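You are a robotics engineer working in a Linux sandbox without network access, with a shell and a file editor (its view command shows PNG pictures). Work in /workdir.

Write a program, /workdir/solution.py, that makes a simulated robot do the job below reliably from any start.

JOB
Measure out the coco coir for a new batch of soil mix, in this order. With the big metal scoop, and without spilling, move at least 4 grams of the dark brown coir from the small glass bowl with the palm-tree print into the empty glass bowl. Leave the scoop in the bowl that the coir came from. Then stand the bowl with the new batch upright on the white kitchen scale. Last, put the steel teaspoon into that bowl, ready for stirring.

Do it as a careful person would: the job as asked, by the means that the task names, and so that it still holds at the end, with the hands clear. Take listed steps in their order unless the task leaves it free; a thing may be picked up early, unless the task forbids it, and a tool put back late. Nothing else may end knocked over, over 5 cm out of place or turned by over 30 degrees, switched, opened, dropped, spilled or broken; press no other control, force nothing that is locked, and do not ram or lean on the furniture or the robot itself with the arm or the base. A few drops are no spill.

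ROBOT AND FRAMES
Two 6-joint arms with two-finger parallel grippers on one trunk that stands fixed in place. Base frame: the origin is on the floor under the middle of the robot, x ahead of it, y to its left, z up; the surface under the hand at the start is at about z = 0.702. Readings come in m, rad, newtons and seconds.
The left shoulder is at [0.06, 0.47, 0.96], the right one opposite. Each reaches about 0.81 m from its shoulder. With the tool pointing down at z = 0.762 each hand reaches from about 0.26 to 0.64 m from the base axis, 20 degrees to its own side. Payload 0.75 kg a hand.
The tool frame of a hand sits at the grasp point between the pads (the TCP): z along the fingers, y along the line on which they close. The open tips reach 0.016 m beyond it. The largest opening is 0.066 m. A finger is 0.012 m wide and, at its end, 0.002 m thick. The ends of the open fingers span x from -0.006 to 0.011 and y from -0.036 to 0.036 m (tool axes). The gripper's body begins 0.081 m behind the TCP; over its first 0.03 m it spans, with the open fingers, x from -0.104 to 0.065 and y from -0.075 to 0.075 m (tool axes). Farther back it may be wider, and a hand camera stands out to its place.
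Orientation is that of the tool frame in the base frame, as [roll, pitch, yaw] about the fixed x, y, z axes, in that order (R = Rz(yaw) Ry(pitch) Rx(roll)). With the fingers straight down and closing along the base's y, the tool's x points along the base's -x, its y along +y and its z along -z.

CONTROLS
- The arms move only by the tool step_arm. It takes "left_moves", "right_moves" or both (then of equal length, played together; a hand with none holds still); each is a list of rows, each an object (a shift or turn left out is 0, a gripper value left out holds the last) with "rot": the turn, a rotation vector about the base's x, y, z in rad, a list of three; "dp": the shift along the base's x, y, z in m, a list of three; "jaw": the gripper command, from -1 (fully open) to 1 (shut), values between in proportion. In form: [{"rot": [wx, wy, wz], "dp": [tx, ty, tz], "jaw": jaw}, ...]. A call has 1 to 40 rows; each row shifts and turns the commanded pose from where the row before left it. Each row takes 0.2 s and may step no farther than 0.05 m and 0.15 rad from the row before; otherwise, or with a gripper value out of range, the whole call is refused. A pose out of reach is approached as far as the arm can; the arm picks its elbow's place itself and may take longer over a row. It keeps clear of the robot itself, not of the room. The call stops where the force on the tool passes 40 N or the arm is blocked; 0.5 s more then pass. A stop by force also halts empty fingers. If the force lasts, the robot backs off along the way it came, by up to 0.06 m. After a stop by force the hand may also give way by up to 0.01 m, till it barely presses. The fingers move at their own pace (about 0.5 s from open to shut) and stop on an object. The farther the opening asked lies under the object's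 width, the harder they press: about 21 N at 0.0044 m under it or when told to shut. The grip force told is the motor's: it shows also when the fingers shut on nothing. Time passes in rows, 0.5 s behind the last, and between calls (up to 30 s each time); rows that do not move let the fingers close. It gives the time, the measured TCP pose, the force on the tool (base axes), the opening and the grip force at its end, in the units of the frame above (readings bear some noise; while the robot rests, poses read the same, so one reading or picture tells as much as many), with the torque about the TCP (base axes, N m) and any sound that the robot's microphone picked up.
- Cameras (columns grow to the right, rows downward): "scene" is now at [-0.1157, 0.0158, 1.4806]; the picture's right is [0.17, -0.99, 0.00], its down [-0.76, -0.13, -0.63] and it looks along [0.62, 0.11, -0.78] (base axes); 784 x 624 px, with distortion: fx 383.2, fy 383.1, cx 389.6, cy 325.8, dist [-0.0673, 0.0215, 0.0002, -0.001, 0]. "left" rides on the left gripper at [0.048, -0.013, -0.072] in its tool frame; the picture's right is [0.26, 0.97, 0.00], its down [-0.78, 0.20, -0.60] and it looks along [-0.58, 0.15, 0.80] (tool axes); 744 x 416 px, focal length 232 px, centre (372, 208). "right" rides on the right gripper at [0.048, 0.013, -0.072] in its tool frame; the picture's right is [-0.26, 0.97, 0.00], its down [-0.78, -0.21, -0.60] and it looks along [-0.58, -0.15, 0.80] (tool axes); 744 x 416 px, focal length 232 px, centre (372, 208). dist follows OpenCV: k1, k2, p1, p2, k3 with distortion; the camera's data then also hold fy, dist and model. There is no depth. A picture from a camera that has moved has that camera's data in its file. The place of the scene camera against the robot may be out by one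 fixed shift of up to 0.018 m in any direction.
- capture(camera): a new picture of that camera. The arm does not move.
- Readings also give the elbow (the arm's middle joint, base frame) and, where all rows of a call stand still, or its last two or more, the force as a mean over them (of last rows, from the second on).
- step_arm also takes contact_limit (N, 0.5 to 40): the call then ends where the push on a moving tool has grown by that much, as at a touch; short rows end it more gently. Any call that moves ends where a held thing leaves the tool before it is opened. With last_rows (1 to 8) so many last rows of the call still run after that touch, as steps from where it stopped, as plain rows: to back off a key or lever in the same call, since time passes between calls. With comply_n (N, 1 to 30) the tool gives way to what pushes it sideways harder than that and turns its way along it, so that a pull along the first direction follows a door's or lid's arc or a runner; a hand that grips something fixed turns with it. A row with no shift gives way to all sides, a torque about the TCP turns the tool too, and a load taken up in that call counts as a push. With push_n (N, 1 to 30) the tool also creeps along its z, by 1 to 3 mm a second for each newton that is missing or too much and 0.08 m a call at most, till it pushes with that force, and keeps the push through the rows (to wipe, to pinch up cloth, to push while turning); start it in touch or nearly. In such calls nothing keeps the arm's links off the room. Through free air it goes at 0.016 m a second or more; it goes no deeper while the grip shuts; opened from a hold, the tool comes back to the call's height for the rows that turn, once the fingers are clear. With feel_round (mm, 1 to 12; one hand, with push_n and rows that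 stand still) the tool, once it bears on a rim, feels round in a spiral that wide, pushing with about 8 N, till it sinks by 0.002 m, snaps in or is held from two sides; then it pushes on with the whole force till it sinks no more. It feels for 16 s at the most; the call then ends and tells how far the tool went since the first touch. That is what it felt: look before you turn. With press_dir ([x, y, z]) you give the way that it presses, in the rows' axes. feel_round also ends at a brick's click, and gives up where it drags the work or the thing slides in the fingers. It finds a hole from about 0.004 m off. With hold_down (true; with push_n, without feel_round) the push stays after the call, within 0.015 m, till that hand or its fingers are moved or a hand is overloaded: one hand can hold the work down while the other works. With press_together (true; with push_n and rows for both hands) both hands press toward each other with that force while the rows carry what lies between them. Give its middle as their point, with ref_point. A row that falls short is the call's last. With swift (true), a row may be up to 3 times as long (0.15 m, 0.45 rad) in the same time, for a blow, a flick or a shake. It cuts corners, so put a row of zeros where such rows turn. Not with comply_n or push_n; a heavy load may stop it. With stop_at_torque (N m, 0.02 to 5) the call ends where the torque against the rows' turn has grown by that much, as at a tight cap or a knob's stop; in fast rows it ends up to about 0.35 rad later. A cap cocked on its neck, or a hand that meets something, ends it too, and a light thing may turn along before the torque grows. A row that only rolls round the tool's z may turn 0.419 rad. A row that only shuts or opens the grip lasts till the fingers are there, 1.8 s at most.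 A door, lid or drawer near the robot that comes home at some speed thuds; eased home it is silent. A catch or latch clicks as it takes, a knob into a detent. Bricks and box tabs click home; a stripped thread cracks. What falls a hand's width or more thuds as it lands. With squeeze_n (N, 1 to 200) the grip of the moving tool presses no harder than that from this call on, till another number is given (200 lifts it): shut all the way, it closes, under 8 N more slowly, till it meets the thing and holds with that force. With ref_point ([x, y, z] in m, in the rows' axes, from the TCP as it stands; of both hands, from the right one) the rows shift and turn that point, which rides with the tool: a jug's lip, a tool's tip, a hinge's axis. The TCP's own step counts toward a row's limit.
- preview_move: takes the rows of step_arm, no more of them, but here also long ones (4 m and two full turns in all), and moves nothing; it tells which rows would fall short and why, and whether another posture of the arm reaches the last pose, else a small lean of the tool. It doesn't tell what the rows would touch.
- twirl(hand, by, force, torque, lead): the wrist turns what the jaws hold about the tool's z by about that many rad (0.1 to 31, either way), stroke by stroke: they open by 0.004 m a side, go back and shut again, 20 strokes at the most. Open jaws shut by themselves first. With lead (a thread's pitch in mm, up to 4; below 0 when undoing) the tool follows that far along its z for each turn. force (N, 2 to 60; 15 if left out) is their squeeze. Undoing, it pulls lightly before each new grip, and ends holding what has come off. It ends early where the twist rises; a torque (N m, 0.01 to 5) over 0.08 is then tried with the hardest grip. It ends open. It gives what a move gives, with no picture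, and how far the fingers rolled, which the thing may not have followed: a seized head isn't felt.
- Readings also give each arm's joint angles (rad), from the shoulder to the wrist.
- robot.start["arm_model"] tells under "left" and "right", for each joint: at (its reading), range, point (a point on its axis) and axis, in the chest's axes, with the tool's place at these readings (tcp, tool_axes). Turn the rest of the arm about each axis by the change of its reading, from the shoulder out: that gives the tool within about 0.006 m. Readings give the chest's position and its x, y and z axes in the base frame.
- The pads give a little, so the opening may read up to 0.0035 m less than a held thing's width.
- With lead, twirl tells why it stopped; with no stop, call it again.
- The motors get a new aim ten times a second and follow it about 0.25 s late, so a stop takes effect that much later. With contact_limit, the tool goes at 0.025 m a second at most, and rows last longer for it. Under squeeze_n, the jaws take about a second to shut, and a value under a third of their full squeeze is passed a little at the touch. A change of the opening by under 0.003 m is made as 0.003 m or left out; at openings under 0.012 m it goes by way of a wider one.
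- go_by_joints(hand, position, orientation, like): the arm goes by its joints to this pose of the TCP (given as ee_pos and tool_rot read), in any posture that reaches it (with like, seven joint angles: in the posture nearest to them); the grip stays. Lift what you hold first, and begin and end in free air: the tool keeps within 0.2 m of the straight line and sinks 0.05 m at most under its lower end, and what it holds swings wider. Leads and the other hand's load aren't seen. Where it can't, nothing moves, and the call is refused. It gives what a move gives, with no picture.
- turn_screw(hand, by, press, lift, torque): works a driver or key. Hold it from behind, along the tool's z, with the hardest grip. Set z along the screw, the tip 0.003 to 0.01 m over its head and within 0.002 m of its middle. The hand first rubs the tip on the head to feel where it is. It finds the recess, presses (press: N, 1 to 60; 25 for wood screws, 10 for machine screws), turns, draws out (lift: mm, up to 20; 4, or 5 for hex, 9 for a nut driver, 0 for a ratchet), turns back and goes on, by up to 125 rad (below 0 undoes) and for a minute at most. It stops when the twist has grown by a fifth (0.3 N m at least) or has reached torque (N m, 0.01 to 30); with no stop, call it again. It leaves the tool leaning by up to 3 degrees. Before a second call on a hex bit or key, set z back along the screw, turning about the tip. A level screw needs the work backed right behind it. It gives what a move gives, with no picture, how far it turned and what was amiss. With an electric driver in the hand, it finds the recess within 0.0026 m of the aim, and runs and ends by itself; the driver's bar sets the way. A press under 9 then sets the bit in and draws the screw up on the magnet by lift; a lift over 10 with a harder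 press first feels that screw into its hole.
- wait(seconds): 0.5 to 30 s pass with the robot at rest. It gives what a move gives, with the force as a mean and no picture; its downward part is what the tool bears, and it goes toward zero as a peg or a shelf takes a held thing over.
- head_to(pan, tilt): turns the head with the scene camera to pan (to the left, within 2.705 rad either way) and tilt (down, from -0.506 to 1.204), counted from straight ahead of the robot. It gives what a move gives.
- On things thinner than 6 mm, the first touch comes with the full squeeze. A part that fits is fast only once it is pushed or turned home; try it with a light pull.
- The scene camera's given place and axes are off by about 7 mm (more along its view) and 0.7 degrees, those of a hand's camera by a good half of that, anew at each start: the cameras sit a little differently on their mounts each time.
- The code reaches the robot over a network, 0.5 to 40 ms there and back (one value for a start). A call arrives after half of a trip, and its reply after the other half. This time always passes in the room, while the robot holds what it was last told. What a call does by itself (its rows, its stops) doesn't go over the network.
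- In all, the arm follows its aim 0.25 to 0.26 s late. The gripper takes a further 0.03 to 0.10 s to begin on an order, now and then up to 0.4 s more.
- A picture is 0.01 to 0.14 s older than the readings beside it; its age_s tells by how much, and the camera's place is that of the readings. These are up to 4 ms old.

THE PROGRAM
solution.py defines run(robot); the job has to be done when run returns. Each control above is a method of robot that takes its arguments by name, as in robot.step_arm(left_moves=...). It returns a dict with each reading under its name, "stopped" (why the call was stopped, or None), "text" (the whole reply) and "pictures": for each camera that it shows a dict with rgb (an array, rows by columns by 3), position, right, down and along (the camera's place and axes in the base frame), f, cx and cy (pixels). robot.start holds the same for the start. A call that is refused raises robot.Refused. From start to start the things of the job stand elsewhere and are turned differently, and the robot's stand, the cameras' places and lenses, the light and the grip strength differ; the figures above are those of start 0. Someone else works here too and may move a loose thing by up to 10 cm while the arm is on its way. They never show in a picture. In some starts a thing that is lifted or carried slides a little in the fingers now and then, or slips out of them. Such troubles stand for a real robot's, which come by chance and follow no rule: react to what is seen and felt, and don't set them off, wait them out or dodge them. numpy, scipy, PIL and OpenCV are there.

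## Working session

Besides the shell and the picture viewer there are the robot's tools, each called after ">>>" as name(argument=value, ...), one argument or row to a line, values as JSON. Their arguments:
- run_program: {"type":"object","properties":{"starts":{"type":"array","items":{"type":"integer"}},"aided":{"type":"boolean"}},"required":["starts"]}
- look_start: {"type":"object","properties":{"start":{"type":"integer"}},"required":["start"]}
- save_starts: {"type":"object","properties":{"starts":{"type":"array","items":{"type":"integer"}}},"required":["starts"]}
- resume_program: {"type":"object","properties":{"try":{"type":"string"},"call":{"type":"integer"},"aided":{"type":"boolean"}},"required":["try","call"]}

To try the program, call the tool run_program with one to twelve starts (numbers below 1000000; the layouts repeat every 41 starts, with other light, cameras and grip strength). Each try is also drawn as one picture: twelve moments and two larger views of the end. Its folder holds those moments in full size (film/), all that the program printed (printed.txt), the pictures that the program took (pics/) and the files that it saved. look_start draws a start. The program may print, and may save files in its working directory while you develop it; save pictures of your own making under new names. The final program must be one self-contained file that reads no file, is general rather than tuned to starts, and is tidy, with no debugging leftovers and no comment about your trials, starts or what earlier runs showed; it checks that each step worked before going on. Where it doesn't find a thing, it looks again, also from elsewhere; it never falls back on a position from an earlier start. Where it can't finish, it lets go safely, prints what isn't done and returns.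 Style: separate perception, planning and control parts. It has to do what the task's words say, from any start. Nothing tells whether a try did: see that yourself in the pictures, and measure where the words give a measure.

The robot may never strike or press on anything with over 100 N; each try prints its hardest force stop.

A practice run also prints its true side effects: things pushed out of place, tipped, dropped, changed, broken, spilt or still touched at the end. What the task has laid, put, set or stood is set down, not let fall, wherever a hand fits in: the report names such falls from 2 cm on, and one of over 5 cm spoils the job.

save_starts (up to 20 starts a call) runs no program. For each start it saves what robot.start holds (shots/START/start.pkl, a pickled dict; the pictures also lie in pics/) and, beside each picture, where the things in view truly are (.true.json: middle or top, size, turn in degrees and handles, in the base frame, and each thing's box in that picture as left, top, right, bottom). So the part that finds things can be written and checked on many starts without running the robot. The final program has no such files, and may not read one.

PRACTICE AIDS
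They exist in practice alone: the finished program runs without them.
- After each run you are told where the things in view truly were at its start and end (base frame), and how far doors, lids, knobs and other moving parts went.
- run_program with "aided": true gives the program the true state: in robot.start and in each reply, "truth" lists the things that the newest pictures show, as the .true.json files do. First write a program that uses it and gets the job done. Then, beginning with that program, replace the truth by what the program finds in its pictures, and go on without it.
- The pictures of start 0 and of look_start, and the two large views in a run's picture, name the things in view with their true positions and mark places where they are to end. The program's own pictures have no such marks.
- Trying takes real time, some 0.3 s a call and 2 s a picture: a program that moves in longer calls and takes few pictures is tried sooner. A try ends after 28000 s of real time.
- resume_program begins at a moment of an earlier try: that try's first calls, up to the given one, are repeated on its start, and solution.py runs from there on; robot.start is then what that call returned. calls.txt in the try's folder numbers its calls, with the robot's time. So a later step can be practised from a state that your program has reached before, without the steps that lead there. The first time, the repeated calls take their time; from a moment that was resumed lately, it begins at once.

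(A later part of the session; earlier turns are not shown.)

```bash
cd /workdir && ls -la . src dev runs && cat src/10_geometry.py src/15_shapes.py
```

```text
.:
total 88
drwxr-xr-x 10 agent agent  4096 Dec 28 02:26 .
drwxr-xr-x 22 root  root   4096 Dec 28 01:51 ..
drwxr-xr-x  2 agent agent  4096 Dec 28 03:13 __pycache__
drwxr-xr-x  3 agent agent  4096 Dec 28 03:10 dev
drwxr-xr-x  2 agent agent  4096 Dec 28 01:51 pics
drwxr-xr-x 13 agent agent  4096 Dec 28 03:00 runs
drwxr-xr-x 46 agent agent  4096 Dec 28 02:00 shots
-rw-r--r--  1 agent agent 45913 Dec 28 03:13 solution.py
drwxr-xr-x  2 agent agent  4096 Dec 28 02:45 src
drwxr-xr-x  3 agent agent  4096 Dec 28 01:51 start0
drwxr-xr-x  2 agent agent  4096 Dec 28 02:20 view

dev:
total 192
drwxr-xr-x  3 agent agent  4096 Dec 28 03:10 .
drwxr-xr-x 10 agent agent  4096 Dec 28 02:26 ..
drwxr-xr-x  2 agent agent  4096 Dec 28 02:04 __pycache__
-rwxr-xr-x  1 agent agent   390 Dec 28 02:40 build.sh
-rw-r--r--  1 agent agent  5477 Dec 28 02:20 cal.py
-rw-r--r--  1 agent agent  3682 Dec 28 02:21 cal2.py
-rw-r--r--  1 agent agent  2296 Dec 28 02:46 common.py
-rw-r--r--  1 agent agent  3458 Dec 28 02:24 design.py
-rw-r--r--  1 agent agent   912 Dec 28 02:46 dry.py
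-rw-r--r--  1 agent agent  1379 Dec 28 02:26 e1.py
-rw-r--r--  1 agent agent  1170 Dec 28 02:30 e2.py
-rw-r--r--  1 agent agent  1486 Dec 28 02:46 e3.py
-rw-r--r--  1 agent agent  1959 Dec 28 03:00 e4.py
-rw-r--r--  1 agent agent  1846 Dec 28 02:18 fitm.py
-rw-r--r--  1 agent agent   441 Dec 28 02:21 fitm0.py
-rw-r--r--  1 agent agent  3389 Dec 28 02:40 harness.py
-rw-r--r--  1 agent agent  1985 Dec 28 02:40 harness_old.py
-rw-r--r--  1 agent agent  1900 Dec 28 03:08 lay.py
-rw-r--r--  1 agent agent  4774 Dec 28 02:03 lib.py
-rw-r--r--  1 agent agent   853 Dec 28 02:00 mont.py
-rw-r--r--  1 agent agent  4500 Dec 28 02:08 sfm.py
-rw-r--r--  1 agent agent 49314 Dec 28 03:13 sol.py
-rw-r--r--  1 agent agent  1315 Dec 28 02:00 summ.py
-rw-r--r--  1 agent agent   608 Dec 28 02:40 t0.py
-rw-r--r--  1 agent agent  1433 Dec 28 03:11 t1.py
-rw-r--r--  1 agent agent  1939 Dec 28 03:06 t2.py
-rw-r--r--  1 agent agent   445 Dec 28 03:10 t3.py
-rw-r--r--  1 agent agent   820 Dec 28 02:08 v1.py
-rw-r--r--  1 agent agent  1115 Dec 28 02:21 v2.py
-rw-r--r--  1 agent agent  1425 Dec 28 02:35 v3.py
-rw-r--r--  1 agent agent  3914 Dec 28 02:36 v4.py
-rw-r--r--  1 agent agent   886 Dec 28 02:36 v5.py
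-rw-r--r--  1 agent agent   508 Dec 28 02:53 vv.py

runs:
total 52
drwxr-xr-x 13 agent agent 4096 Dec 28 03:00 .
drwxr-xr-x 10 agent agent 4096 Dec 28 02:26 ..
drwxr-xr-x  4 agent agent 4096 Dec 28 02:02 004_start0
drwxr-xr-x  4 agent agent 4096 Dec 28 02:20 005_start0
drwxr-xr-x  4 agent agent 4096 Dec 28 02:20 005_start3
drwxr-xr-x  4 agent agent 4096 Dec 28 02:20 005_start7
drwxr-xr-x  4 agent agent 4096 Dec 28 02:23 006_start0
drwxr-xr-x  4 agent agent 4096 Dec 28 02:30 007_start3
drwxr-xr-x  4 agent agent 4096 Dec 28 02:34 008_start0
drwxr-xr-x  4 agent agent 4096 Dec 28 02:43 009_start3
drwxr-xr-x  4 agent agent 4096 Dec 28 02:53 010_start8
drwxr-xr-x  4 agent agent 4096 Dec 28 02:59 011_start8
drwxr-xr-x  4 agent agent 4096 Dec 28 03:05 012_start8

src:
total 64
drwxr-xr-x  2 agent agent  4096 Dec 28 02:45 .
drwxr-xr-x 10 agent agent  4096 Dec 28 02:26 ..
-rw-r--r--  1 agent agent  8808 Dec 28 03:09 10_geometry.py
-rw-r--r--  1 agent agent  6827 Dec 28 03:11 15_shapes.py
-rw-r--r--  1 agent agent  6042 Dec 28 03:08 20_control.py
-rw-r--r--  1 agent agent  5253 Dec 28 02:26 30_calibration.py
-rw-r--r--  1 agent agent 18983 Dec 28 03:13 50_planning.py
"""Measure out coco coir: scoop it into the empty bowl, leave the scoop in the
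coir bowl, stand the new batch on the scale and put the teaspoon into it.

Parts: geometry, control, perception, planning, and the job that ties them together.
All lengths are in metres, all angles in radians, all poses in the base frame.
"""
from functools import partial

import cv2
import numpy as np
from scipy import ndimage
from scipy.spatial.transform import Rotation

cv2.setNumThreads(1)

# =============================================================================
# Geometry
# =============================================================================

TABLE = 0.702
UP = np.array([0.0, 0.0, 1.0])
SIDES = ("right", "left")


class Trouble(Exception):
    """A step that could not be done."""


def unit(v):
    v = np.asarray(v, float)
    return v / np.linalg.norm(v, axis=-1, keepdims=True)


def wrap(angle):
    return (angle + np.pi) % (2 * np.pi) - np.pi


def heading(angle):
    return np.stack([np.cos(angle), np.sin(angle), np.zeros(np.shape(angle))], -1)


def bearing(v):
    return np.arctan2(v[..., 1], v[..., 0])


def combinations(*values):
    """Every way to take one of each list, as one flat array for each list."""
    return [a.ravel() for a in np.meshgrid(*values, indexing="ij")]


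def rot_about(axis, angle):
    i, j = (axis + 1) % 3, (axis + 2) % 3
    R = np.zeros(np.shape(angle) + (3, 3))
    R[..., axis, axis] = 1
    R[..., i, i] = R[..., j, j] = np.cos(angle)
    R[..., j, i] = np.sin(angle)
    R[..., i, j] = -R[..., j, i]
    return R


rot_x, rot_y, rot_z = (partial(rot_about, axis) for axis in range(3))


def rot_exp(w):
    w = np.array(w, float)
    return Rotation.from_rotvec(w.reshape(-1, 3)).as_matrix().reshape(w.shape + (3,))


def rot_log(R):
    return Rotation.from_matrix(np.array(R).reshape(-1, 3, 3)).as_rotvec().reshape(R.shape[:-1])


def turned(R, v):
    return (R @ np.asarray(v, float)[..., None])[..., 0]


def back(R):
    return np.swapaxes(R, -1, -2)


class Pose:
    """A rigid transform, or a whole array of them: positions and rotation matrices."""

    def __init__(self, p=(0, 0, 0), R=np.eye(3)):
        self.shape = np.broadcast_shapes(np.shape(p)[:-1], np.shape(R)[:-2])
        self.p = np.zeros(self.shape + (3,)) + p
        self.R = np.zeros(self.shape + (3, 3)) + R

    @staticmethod
    def chain(*parts):
        """Single poses and rows of poses, joined to one row."""
        return Pose(np.concatenate([part.p.reshape(-1, 3) for part in parts]),
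                    np.concatenate([part.R.reshape(-1, 3, 3) for part in parts]))

    def __getitem__(self, index):
        index = index if isinstance(index, tuple) else (index,)
        return Pose(self.p[index + (slice(None),)], self.R[index + (slice(None),) * 2])

    def __matmul__(self, other):
        return Pose(self.p + turned(self.R, other.p), self.R @ other.R)

    def inv(self):
        return Pose(-turned(back(self.R), self.p), back(self.R))

    def apply(self, points):
        moved = np.asarray(points, float) @ back(self.R)
        return moved + (self.p[..., None, :] if self.shape and np.ndim(points) > 1 else self.p)

    def shifted(self, shift):
        return Pose(self.p + shift, self.R)

    def nudged(self, change):
        """Shifted by the first three numbers and turned by the last three, in its own axes."""
        return self @ Pose(change[..., :3], rot_exp(change[..., 3:]))

    def toward(self, other, share):
        share = np.asarray(share, float)[..., None]
        turn = rot_exp(share * rot_log(other.R @ back(self.R)))
        return Pose(self.p + share * (other.p - self.p), turn @ self.R)

    def gap(self, other):
        """Distance and angle to another pose."""
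        return np.linalg.norm(other.p - self.p, axis=-1), np.linalg.norm(rot_log(other.R @ back(self.R)), axis=-1)


def in_steps(poses, step, turn):
    """A row of poses, with more put between them so that neighbours lie close."""
    dense = [poses[0]]
    for k in range(poses.shape[0] - 1):
        distance, angle = poses[k].gap(poses[k + 1])
        n = int(max(distance / step, angle / turn)) + 1
        dense.append(poses[k].toward(poses[k + 1], np.arange(1, n + 1) / n))
    return Pose.chain(*dense)


class Kinematics:
    """One arm's six joints, from the shoulder out."""

    UPPER, FORE, HAND, CRANK = 0.3059, 0.3, 0.1997, 0.1974

    def __init__(self, side, start):
        model = start["arm_model"][side]
        limits = np.delete(np.array(model["range"]), 2, axis=0)
        self.low, self.high = limits.T
        self.shoulder = np.array(start["chest position"]) + model["point"][1]
        self.sign = 1 if side == "right" else -1

    def links(self, joints):
        """The elbow's place, the wrist's place and the tool's pose."""
        q = np.moveaxis(joints, -1, 0)
        waist = rot_z(self.sign * q[0])
        fore = waist @ rot_y(q[1] + q[2])
        R = fore @ rot_z(self.sign * q[3]) @ rot_y(q[4]) @ rot_z(self.sign * q[5])
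        elbow = self.shoulder + (waist @ rot_y(q[1] + self.CRANK))[..., 2] * self.UPPER
        wrist = elbow + fore[..., 2] * self.FORE
        return elbow, wrist, Pose(wrist + R[..., 2] * self.HAND, R)

    def forward(self, joints):
        return self.links(joints)[2]

    def inverse(self, tool):
        """Joint angles with the elbow up and the wrist's bend positive; the elbow is straight if out of reach."""
        d = tool.p - tool.R[..., 2] * self.HAND - self.shoulder
        span = np.clip(np.linalg.norm(d, axis=-1), 0.02, self.UPPER + self.FORE - 1e-6)
        rise = np.arctan2(np.hypot(d[..., 0], d[..., 1]), d[..., 2])
        upper = rise - np.arccos((self.UPPER**2 + span**2 - self.FORE**2) / (2 * self.UPPER * span))
        fore = rise + np.arccos((self.FORE**2 + span**2 - self.UPPER**2) / (2 * self.FORE * span))
        M = back(rot_z(bearing(d)) @ rot_y(fore)) @ tool.R
        return np.stack([self.sign * bearing(d), upper - self.CRANK, fore - upper + self.CRANK,
                         self.sign * np.arctan2(M[..., 1, 2], M[..., 0, 2]),
                         np.arccos(np.clip(M[..., 2, 2], -1, 1)),
                         self.sign * np.arctan2(M[..., 2, 1], -M[..., 2, 0])], -1)


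class View:
    """A picture with its camera's pose and lens."""

    def __init__(self, picture, name):
        self.name = name
        self.rgb = picture["rgb"]
        u, _, vt = np.linalg.svd(np.column_stack([picture[k] for k in ("right", "down", "along")]))
        self.pose = Pose(picture["position"], u @ vt)
        self.lens = np.array([[picture["f"], 0, picture["cx"] - 0.5],
                              [0, picture.get("fy", picture["f"]), picture["cy"] - 0.5], [0, 0, 1]])
        self.dist = np.array(picture.get("dist", np.zeros(5)), float)
        self.joints = None
        self.mount = None
        self.free = np.ones(self.rgb.shape[:2], bool)
        self.cache = {}

    def project(self, points):
        """Pixels of the points; far outside the picture for those behind the camera."""
        c = (np.asarray(points, float) - self.pose.p) @ self.pose.R
        depth = np.maximum(c[..., 2], 1e-4)
        x, y = c[..., 0] / depth, c[..., 1] / depth
        if self.dist.any():
            k1, k2, p1, p2, k3 = self.dist
            r2 = np.minimum(x * x + y * y, 3.0)
            gain = 1 + r2 * (k1 + r2 * (k2 + r2 * k3))
            x, y = (x * gain + 2 * p1 * x * y + p2 * (r2 + 2 * x * x),
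                    y * gain + p1 * (r2 + 2 * y * y) + 2 * p2 * x * y)
        pixels = np.stack([x, y], -1) * np.diag(self.lens)[:2] + self.lens[:2, 2]
        return np.where(c[..., 2:] > 1e-3, np.clip(pixels, -1e4, 1e4), -1e4)

    def rays(self, pixels):
        """Unit directions of the pixels in the camera's own axes."""
        flat = cv2.undistortPoints(np.asarray(pixels, float).reshape(-1, 1, 2), self.lens, self.dist)
        return unit(np.c_[flat[:, 0], np.ones(len(flat))])

    def sample(self, image, points):
        """The image's values where the points appear; zero outside it."""
        pixels = self.project(points).astype(np.float32)
        grid = pixels.reshape(-1, pixels.shape[-2], 2)
        values = cv2.remap(image, grid[..., 0], grid[..., 1], cv2.INTER_LINEAR)
        return values.reshape(pixels.shape[:-1] + image.shape[2:])


class Grid:
    """A rectangle of the table seen from above: rows run along x, columns along y."""

    def __init__(self, x0, x1, y0, y1, cell):
        self.origin, self.cell = np.array([x0, y0]), cell
        self.x, self.y = np.meshgrid(np.arange(x0, x1, cell), np.arange(y0, y1, cell), indexing="ij")

    def points(self, z):
        return np.stack([self.x, self.y, np.full_like(self.x, z)], -1)

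    def place(self, index):
        return self.origin + np.asarray(index) * self.cell



# =============================================================================
# Shapes: each tells how far points lie from it, and gives balls (x, y, z, radius) that cover it
# =============================================================================

def balls(points, radius):
    points = np.reshape(points, (-1, 3))
    return np.c_[points, np.broadcast_to(radius, len(points))]


def block(low, high, radius):
    """Balls that fill a box."""
    axes = [np.linspace(a + radius, b - radius, int((b - a - 2 * radius) / (1.5 * radius)) + 2)
            for a, b in zip(low, high)]
    return balls(np.column_stack(combinations(*axes)), radius)


def ball_distance(points, cover):
    nearest = np.full(points.shape[:-1], np.inf)
    for *middle, radius in cover:
        nearest = np.minimum(nearest, np.linalg.norm(points - middle, axis=-1) - radius)
    return nearest


def box_distance(points, low, high):
    beyond = np.maximum(np.asarray(low) - points, points - np.asarray(high))
    return np.linalg.norm(np.maximum(beyond, 0), axis=-1) + np.minimum(beyond.max(-1), 0)


def ring(radius, height, count):
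    return heading(np.arange(count) * 2 * np.pi / count) * radius + UP * height


class Bowl:
    """A round glass bowl; its frame lies under the middle of its foot."""

    WALL, FLOOR = 0.0035, 0.006

    def __init__(self, name, radius, height):
        self.name, self.radius, self.height = name, radius, height
        self.radii = radius * np.array([0.55, 0.76, 0.86, 0.945, 1.0])
        self.levels = height * np.array([0.0, 0.27, 0.48, 0.685, 1.0])
        self.balls = balls([ring(r, z, 24) for r, z in zip(self.radii, self.levels)], 0.0)
        r, z = np.meshgrid(np.arange(300) / 1000, np.arange(300) / 1000, indexing="ij")
        outer = np.interp(z, self.levels, self.radii)
        glass = (z <= height) & (r <= outer) & ((r >= outer - self.WALL) | (z <= self.FLOOR))
        self.table = ndimage.distance_transform_edt(~glass) / 1000

    def distance(self, points):
        r, z = np.hypot(points[..., 0], points[..., 1]), points[..., 2]
        return self.table[tuple(np.clip(v * 1000 + 0.5, 0, 299).astype(int) for v in (r, z))]

    def lift(self, points, gap):
        """How far the points have to rise to lie that gap clear of the bowl."""
        r = np.hypot(points[..., 0], points[..., 1])
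        inside = np.interp(r + self.WALL + gap, self.radii, self.levels)
        surface = np.where(r < self.radius + gap, np.maximum(inside, self.FLOOR), 0.0)
        return (surface + gap - points[..., 2]).max(-1)


class Scoop:
    """The scoop; its frame lies where the handle meets the pan, x to the tip, z up."""

    name = "scoop"
    # Along the pan: x, half its width, the height of its rim and that of its keel.
    STATIONS = np.array([[0, 35.5, 10.5, -22.5], [40, 37.4, 10.7, -23.3], [70, 37.6, 10.0, -24.0],
                         [86, 37.3, 6.6, -24.0], [105, 35.6, -1.3, -23.3], [114, 31.0, -5.5, -22.5],
                         [121, 24.8, -9.2, -21.5], [128, 13.0, -16.0, -20.0], [131, 0.5, -18.9, -19.0]]) / 1000
    TIP = np.array([0.131, 0.0, -0.019])
    LOAD = np.array([0.105, 0.0, -0.005])
    GRIP = np.array([-0.037, 0.0, 0.0])
    LYING = Pose([0, 0, 0.0225])

    def __init__(self):
        stations = np.r_[np.arange(0, 0.12, 0.004), np.arange(0.12, 0.131, 0.002), 0.131]
        self.pan = np.concatenate([self.section(x, 13) for x in stations])
        self.balls = np.r_[balls([self.section(x, 7) for x in np.linspace(0, 0.13, 9)], 0.0),
                           balls(np.linspace([-0.08, 0, 0], [-0.01, 0, 0], 6), 0.01)]

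    def section(self, x, count):
        """Points across the pan, from rim to rim."""
        width, rim, keel = (np.interp(x, self.STATIONS[:, 0], column) for column in self.STATIONS.T[1:])
        radius = (width**2 + (rim - keel)**2) / (2 * (rim - keel))
        angle = np.linspace(-1, 1, count) * np.arctan2(width, radius - rim + keel)
        return np.c_[np.full(count, x), radius * np.sin(angle), keel + radius * (1 - np.cos(angle))]

    def distance(self, points):
        return np.minimum(box_distance(points, [0, -0.037, -0.024], [0.13, 0.037, 0.011]),
                          box_distance(points, [-0.09, -0.008, -0.008], [0, 0.008, 0.008]))


class Spoon:
    """The teaspoon; its frame lies on the table under its middle, x to its bowl."""

    name = "teaspoon"
    # Along it: x, half its width, the height of its edge and that of its underside.
    STATIONS = np.array([[-70, 1.5, 2, 0], [-65, 4, 2.5, 0.5], [-45, 3.7, 5, 3], [-18, 2.8, 9, 7], [10, 2, 13, 11],
                         [23, 2.5, 13, 11], [29, 8, 11, 6], [37, 13, 9.5, 1.5], [47, 14.5, 8.5, 0],
                         [58, 12, 8, 1], [66, 7, 8, 4], [70, 1, 8, 7]]) / 1000
    GRIP = np.array([-0.01, 0.0, 0.009])
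    LYING = Pose()
    TIP = np.array([0.07, 0.0, 0.007])

    def __init__(self):
        x = np.linspace(-0.07, 0.07, 57)
        width, edge, keel = (np.interp(x, self.STATIONS[:, 0], column) for column in self.STATIONS.T[1:])
        self.hull = np.r_[np.c_[x, width, edge], np.c_[x, -width, edge], np.c_[x, 0 * x, keel]]
        self.balls = balls(self.hull[::4], 0.0)

    def distance(self, points):
        return box_distance(points, [-0.07, -0.012, 0], [0.07, 0.012, 0.013])


class Scale:
    """The kitchen scale; its frame lies under its middle, x from the display to the pan."""

    name = "scale"
    HALF = np.array([0.11, 0.085])
    PAN = np.array([0.018, 0.0, 0.018])

    def distance(self, points):
        return box_distance(points, [*-self.HALF, 0], [*self.HALF, self.PAN[2]])


class Hand:
    """The gripper, in the tool's frame."""

    # Along a finger: z, its radius there, and x of the two balls that cover it.
    FINGER = np.array([[12, 3, -3, 8], [3, 4.5, -2, 8], [-10, 6.5, -2, 10], [-25, 10, -2, 13],
                       [-45, 14, -3, 22], [-65, 18, -3, 22]]) / 1000
    BODY = np.r_[block([-0.04, -0.08, -0.14], [0.045, 0.08, -0.078], 0.022),
                 block([-0.11, -0.027, -0.13], [-0.03, 0.027, -0.076], 0.018),
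                 balls([[0.045, 0, -0.088]], 0.026), balls([[0, 0, -0.16], [0, 0, -0.2]], 0.045)]
    BULK = np.array([[0, 0, -0.03, 0.05], [0, 0.04, -0.1, 0.06], [0, -0.04, -0.1, 0.06],
                     [-0.07, 0, -0.1, 0.05], [0, 0, -0.18, 0.055]])

    def tips(self, opening):
        return np.column_stack(combinations([-0.006, 0.011], np.array([-1, 1]) * (opening / 2 + 0.002), [0.016]))

    def fingers(self, opening):
        return np.array([[x, side * (opening / 2 + radius), z, radius]
                         for side in (1, -1) for z, radius, *across in self.FINGER for x in across])


COIR_BOWL = Bowl("coir bowl", 0.072, 0.073)
BATCH_BOWL = Bowl("batch bowl", 0.085, 0.081)
SCOOP, SPOON, SCALE, HAND = Scoop(), Spoon(), Scale(), Hand()
```

```bash
cd /workdir && cat src/00* src/20_control.py src/30_calibration.py
```

```text
# =============================================================================
# Control
# =============================================================================

PARKED = np.array([-0.15, -0.35, 1.9, 0.0, 1.5, 0.0])
FULL_OPENING = 0.066


class Arm:
    """Moves one arm along paths of true joint angles.

    The true angles are the read ones plus offsets that calibration finds. Friction
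    makes each joint trail its command, so the command leads by that much.
    """

    PLAY = np.array([0.003, 0.017, 0.009, 0.004, 0.006, 0.004])

    def __init__(self, rig, side):
        self.rig, self.side = rig, side
        self.kin = Kinematics(side, rig.reading)
        self.offsets = np.zeros(6)
        self.base_error = np.zeros(3)
        self.mount_error = np.zeros(6)
        self.anchor()

    def read(self, name):
        return self.rig.reading[f"{self.side}_{name}"]

    def read_pose(self):
        return Pose(self.read("ee_pos"), Rotation.from_euler("xyz", self.read("tool_rot")).as_matrix())

    def read_joints(self):
        return self.kin.inverse(self.read_pose())

    def joints(self):
        return self.read_joints() + self.offsets

    def target(self):
        """The joint angles that were last asked for."""
        return self.goal + self.offsets

    def forward(self, q):
        return self.kin.forward(q).shifted(self.base_error)

    def pose(self):
        return self.forward(self.joints())

    def inverse(self, tool):
        return self.kin.inverse(tool.shifted(-self.base_error))

    def room(self, q):
        """How far the joints are from their ends, from a straight elbow and a straight wrist."""
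        read = q - self.offsets
        low = np.maximum(self.kin.low, [-np.inf, -np.inf, 0.55, -np.inf, 0.15, -np.inf])
        return np.minimum(read - low, self.kin.high - read).min(-1)

    def bulk(self):
        """A few large balls that cover the whole arm."""
        elbow, wrist, tool = self.kin.links(self.joints())
        return np.r_[balls(np.linspace(self.kin.shoulder, elbow, 5), 0.07), balls(np.linspace(elbow, wrist, 7), 0.05),
                     balls(tool.apply(HAND.BULK[:, :3]), HAND.BULK[:, 3])]

    def opening(self):
        return self.read("opening")

    def anchor(self):
        """Take the present reading for the commanded pose."""
        self.aim = self.read_pose()
        self.goal = self.read_joints()
        self.way = np.zeros(6)
        self.trim = np.zeros(6)

    def _rows_to(self, read_goal):
        self.way = np.clip(self.way + (read_goal - self.goal) / 0.004, -1, 1)
        self.goal = read_goal
        aim = self.kin.forward(read_goal + self.trim + self.way * self.PLAY)
        distance, angle = self.aim.gap(aim)
        n = int(max(distance / 0.048, angle / 0.145)) + 1
        row = {"dp": ((aim.p - self.aim.p) / n).tolist(), "rot": (rot_log(aim.R @ self.aim.R.T) / n).tolist()}
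        self.aim = aim
        return [dict(row) for _ in range(n)]

    def _send(self, rows, **options):
        for k in range(0, len(rows), 40):
            self.rig.reading = self.rig.robot.step_arm(**{f"{self.side}_moves": rows[k:k + 40]}, **options)
            if self.rig.reading["stopped"]:
                self.anchor()
                raise Trouble(f"the {self.side} arm stopped: {self.rig.reading['stopped']}")

    def follow(self, path, **options):
        """Play the joint angles, one set to a row."""
        self._send([row for q in path for row in self._rows_to(q - self.offsets)], **options)

    def glide(self, path, speed=0.035, turn=0.12):
        """Go straight in joint space from each set of joint angles to the next."""
        dense, here = [], self.target()
        for q in path:
            distance = self.forward(here).gap(self.forward(q))[0]
            n = int(max(distance / speed, np.abs(q - here).max() / turn)) + 1
            dense += [here + (q - here) * (k + 1) / n for k in range(n)]
            here = q
        self.follow(dense)

    def settle(self, tolerance=0.0015, tries=3):
        """Trim the command until the tool rests where it is wanted; in free air only."""
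        for _ in range(tries):
            distance, angle = self.read_pose().gap(self.kin.forward(self.goal))
            if distance < tolerance and angle < 8 * tolerance:
                break
            error = self.goal - self.read_joints()
            backward = (error * self.way < 0) & (np.abs(error) > 0.002)
            self.way = np.where(backward, np.sign(error), self.way)
            self.trim = np.clip(self.trim + np.where(backward, 0.5, 0.9) * error, -0.04, 0.04)
            self._send(self._rows_to(self.goal))

    def grip(self, width, **options):
        """Move the fingers to an opening; zero shuts them on whatever lies between."""
        jaw = float(np.clip(1 - 2 * width / FULL_OPENING, -1, 1))
        self._send([{"jaw": jaw}, {"jaw": jaw}], **options)


class Rig:
    """The robot's two arms and three cameras."""

    def __init__(self, robot):
        self.robot = robot
        self.reading = robot.start
        self.arms = {side: Arm(self, side) for side in SIDES}
        self.scene_error = np.zeros(6)

    def aim_head(self, pan, tilt):
        self.reading = self.robot.head_to(pan=pan, tilt=tilt)

    def look(self, name):
        """A new picture, with the camera's pose as calibration has it."""
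        if name in SIDES:
            self.reading = self.robot.wait(seconds=0.5)
        view = View(self.robot.capture(camera=name)["pictures"][name], name)
        view.mount = view.pose
        if name in SIDES:
            view.joints = self.arms[name].read_joints()
            view.mount = self.arms[name].kin.forward(view.joints).inv() @ view.pose
        self.place_camera(view)
        return view

    def place_camera(self, view):
        if view.name in SIDES:
            arm = self.arms[view.name]
            view.pose = arm.forward(view.joints + arm.offsets).nudged(arm.mount_error) @ view.mount
        else:
            view.pose = view.mount.nudged(self.scene_error)


# =============================================================================
# Perception: calibration
# =============================================================================

SURVEY_POSTURES = np.array([
    [-0.1, 0.1, 1.9, 0.5, 1.1, -1.8],
    [0.3, -0.5, 2.6, 0.9, 0.7, -0.7],
    [0.4, 0.5, 1.2, -0.2, 1.9, -0.2],
    [0.7, 0.7, 1.1, 0.7, 1.4, 0.2],
    [1.1, 0.7, 1.0, -0.6, 1.4, 1.2],
    [0.9, 0.7, 1.0, 0.0, 1.0, -1.5],
    [1.4, 0.1, 1.8, -0.7, 1.6, -1.5],
    [0.9, 0.0, 1.6, 0.0, 1.7, 0.6],
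])


def finger_mask(views):
    """Pixels of one hand's camera that its open fingers cover: dark in nearly every picture."""
    brightness = np.array([v.rgb.max(-1) for v in views], np.float32)
    brightness /= np.percentile(brightness, 90, axis=(1, 2), keepdims=True)
    dark = (np.percentile(brightness, 75, axis=0) < 0.5).astype(np.uint8)
    dark = cv2.morphologyEx(dark, cv2.MORPH_CLOSE, np.ones((15, 15)))
    return cv2.dilate(dark, np.ones((9, 9))) > 0


def find_features(view):
    """Rays and descriptors of features: in the picture itself, and in its plan of the table."""
    sift = cv2.SIFT_create(1200, contrastThreshold=0.015)
    grey = cv2.createCLAHE(2.0, (6, 6)).apply(cv2.cvtColor(view.rgb, cv2.COLOR_RGB2GRAY))
    free = view.free.astype(np.uint8)
    grid = Grid(0.14, 0.8, -0.6, 0.55, 0.0013)
    plan = view.sample(grey, grid.points(TABLE))
    plan_free = cv2.erode(view.sample(free, grid.points(TABLE)), np.ones((9, 9)))
    sets = []
    for image, mask in ((grey, free), (plan, plan_free)):
        keys, descriptors = sift.detectAndCompute(image, mask)
        if len(keys) < 3:
            sets.append(None)
            continue
        pixels = np.array([key.pt for key in keys]) - 0.25
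        if image is plan:
            pixels = view.project(np.c_[grid.place(pixels[:, ::-1]), np.full(len(keys), TABLE)])
        sets.append((view.rays(pixels), np.sqrt(descriptors / descriptors.sum(1, keepdims=True))))
    return sets


def match_features(views):
    """Pairs of rays that show the same point: the two views' numbers, then the two rays."""
    features = [find_features(view) for view in views]
    matches = []
    for i in range(len(views)):
        for j in range(i):
            for first, second in zip(features[i], features[j]):
                if first is None or second is None:
                    continue
                likeness = first[1] @ second[1].T
                rows, best = np.arange(len(likeness)), likeness.argmax(1)
                top, mutual = likeness[rows, best], likeness.argmax(0)[best] == rows
                likeness[rows, best] = -1
                good = mutual & (1 - top < 0.6 * (1 - likeness.max(1)))
                if good.sum() >= 5:
                    matches.append((np.full(good.sum(), i), np.full(good.sum(), j),
                                    first[0][good], second[0][best[good]]))
    if not matches:
        raise Trouble("the cameras show nothing to calibrate the arms by")
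    return [np.concatenate(column) for column in zip(*matches)]


def calibrate(rig, views):
    """Find the joints' offsets and the cameras' true places, so that all views agree.

    Matched rays have to meet, and most of them on the table. Returns, for each camera,
    the number of matches that agree in the end.
    """
    i, j, ray_i, ray_j = match_features(views)
    arm_spread = [0.03, 0.015, 0.015, 0.06, 0.03, 0.06] + [0.002] * 3 + [0.005] * 3 + [0.004] * 3
    spread = np.array([0.015] * 3 + [0.012] * 3 + arm_spread * 2)

    def misfit(x):
        rig.scene_error = x[:6]
        for side, part in zip(SIDES, x[6:].reshape(2, -1)):
            arm = rig.arms[side]
            arm.offsets, arm.base_error, arm.mount_error = part[:6], part[6:9], part[9:]
        for view in views:
            rig.place_camera(view)
        p, R = np.array([v.pose.p for v in views]), np.array([v.pose.R for v in views])
        a, b = np.einsum("nij,nj->ni", R[i], ray_i), np.einsum("nij,nj->ni", R[j], ray_j)
        base = p[j] - p[i]
        normal_a, normal_b = np.cross(base, a), np.cross(base, b)
        skew = (normal_a * b).sum(1) / np.sqrt((normal_a**2 + normal_b**2).sum(1))
        reach_a = (TABLE - p[i, 2:]) / np.minimum(a[:, 2:], -0.05)
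        reach_b = (TABLE - p[j, 2:]) / np.minimum(b[:, 2:], -0.05)
        apart = (a * reach_a - b * reach_b - base)[:, :2] / np.hypot(reach_a, reach_b)
        return np.c_[skew, apart] * 232

    x = np.zeros(len(spread))
    for scale in (40, 30, 20, 12, 8, 5, 3, 2, 1.5, 1, 1, 0.7, 0.5, 0.5, 0.5):
        r = misfit(x)
        slope = np.stack([(misfit(x + 1e-5 * e) - r).ravel() / 1e-5 for e in np.eye(len(x))], 1)
        meeting = 1 / (1 + (r[:, 0] / scale)**2)**2
        on_table = 0.3 / (1 + (r[:, 1]**2 + r[:, 2]**2) / (1.5 * scale)**2)**2
        weight = np.c_[meeting, on_table, on_table].ravel() * 0.3 / scale**2
        x = x - np.linalg.solve((slope.T * weight) @ slope + np.diag(spread**-2),
                                slope.T @ (weight * r.ravel()) + x / spread**2)
    agree = np.linalg.norm(misfit(x), axis=1) < 1.5
    names = np.array([view.name for view in views])
    return {name: int((agree & ((names[i] == name) | (names[j] == name))).sum()) for name in SIDES + ("scene",)}
cat: 'src/00*': No such file or directory
```

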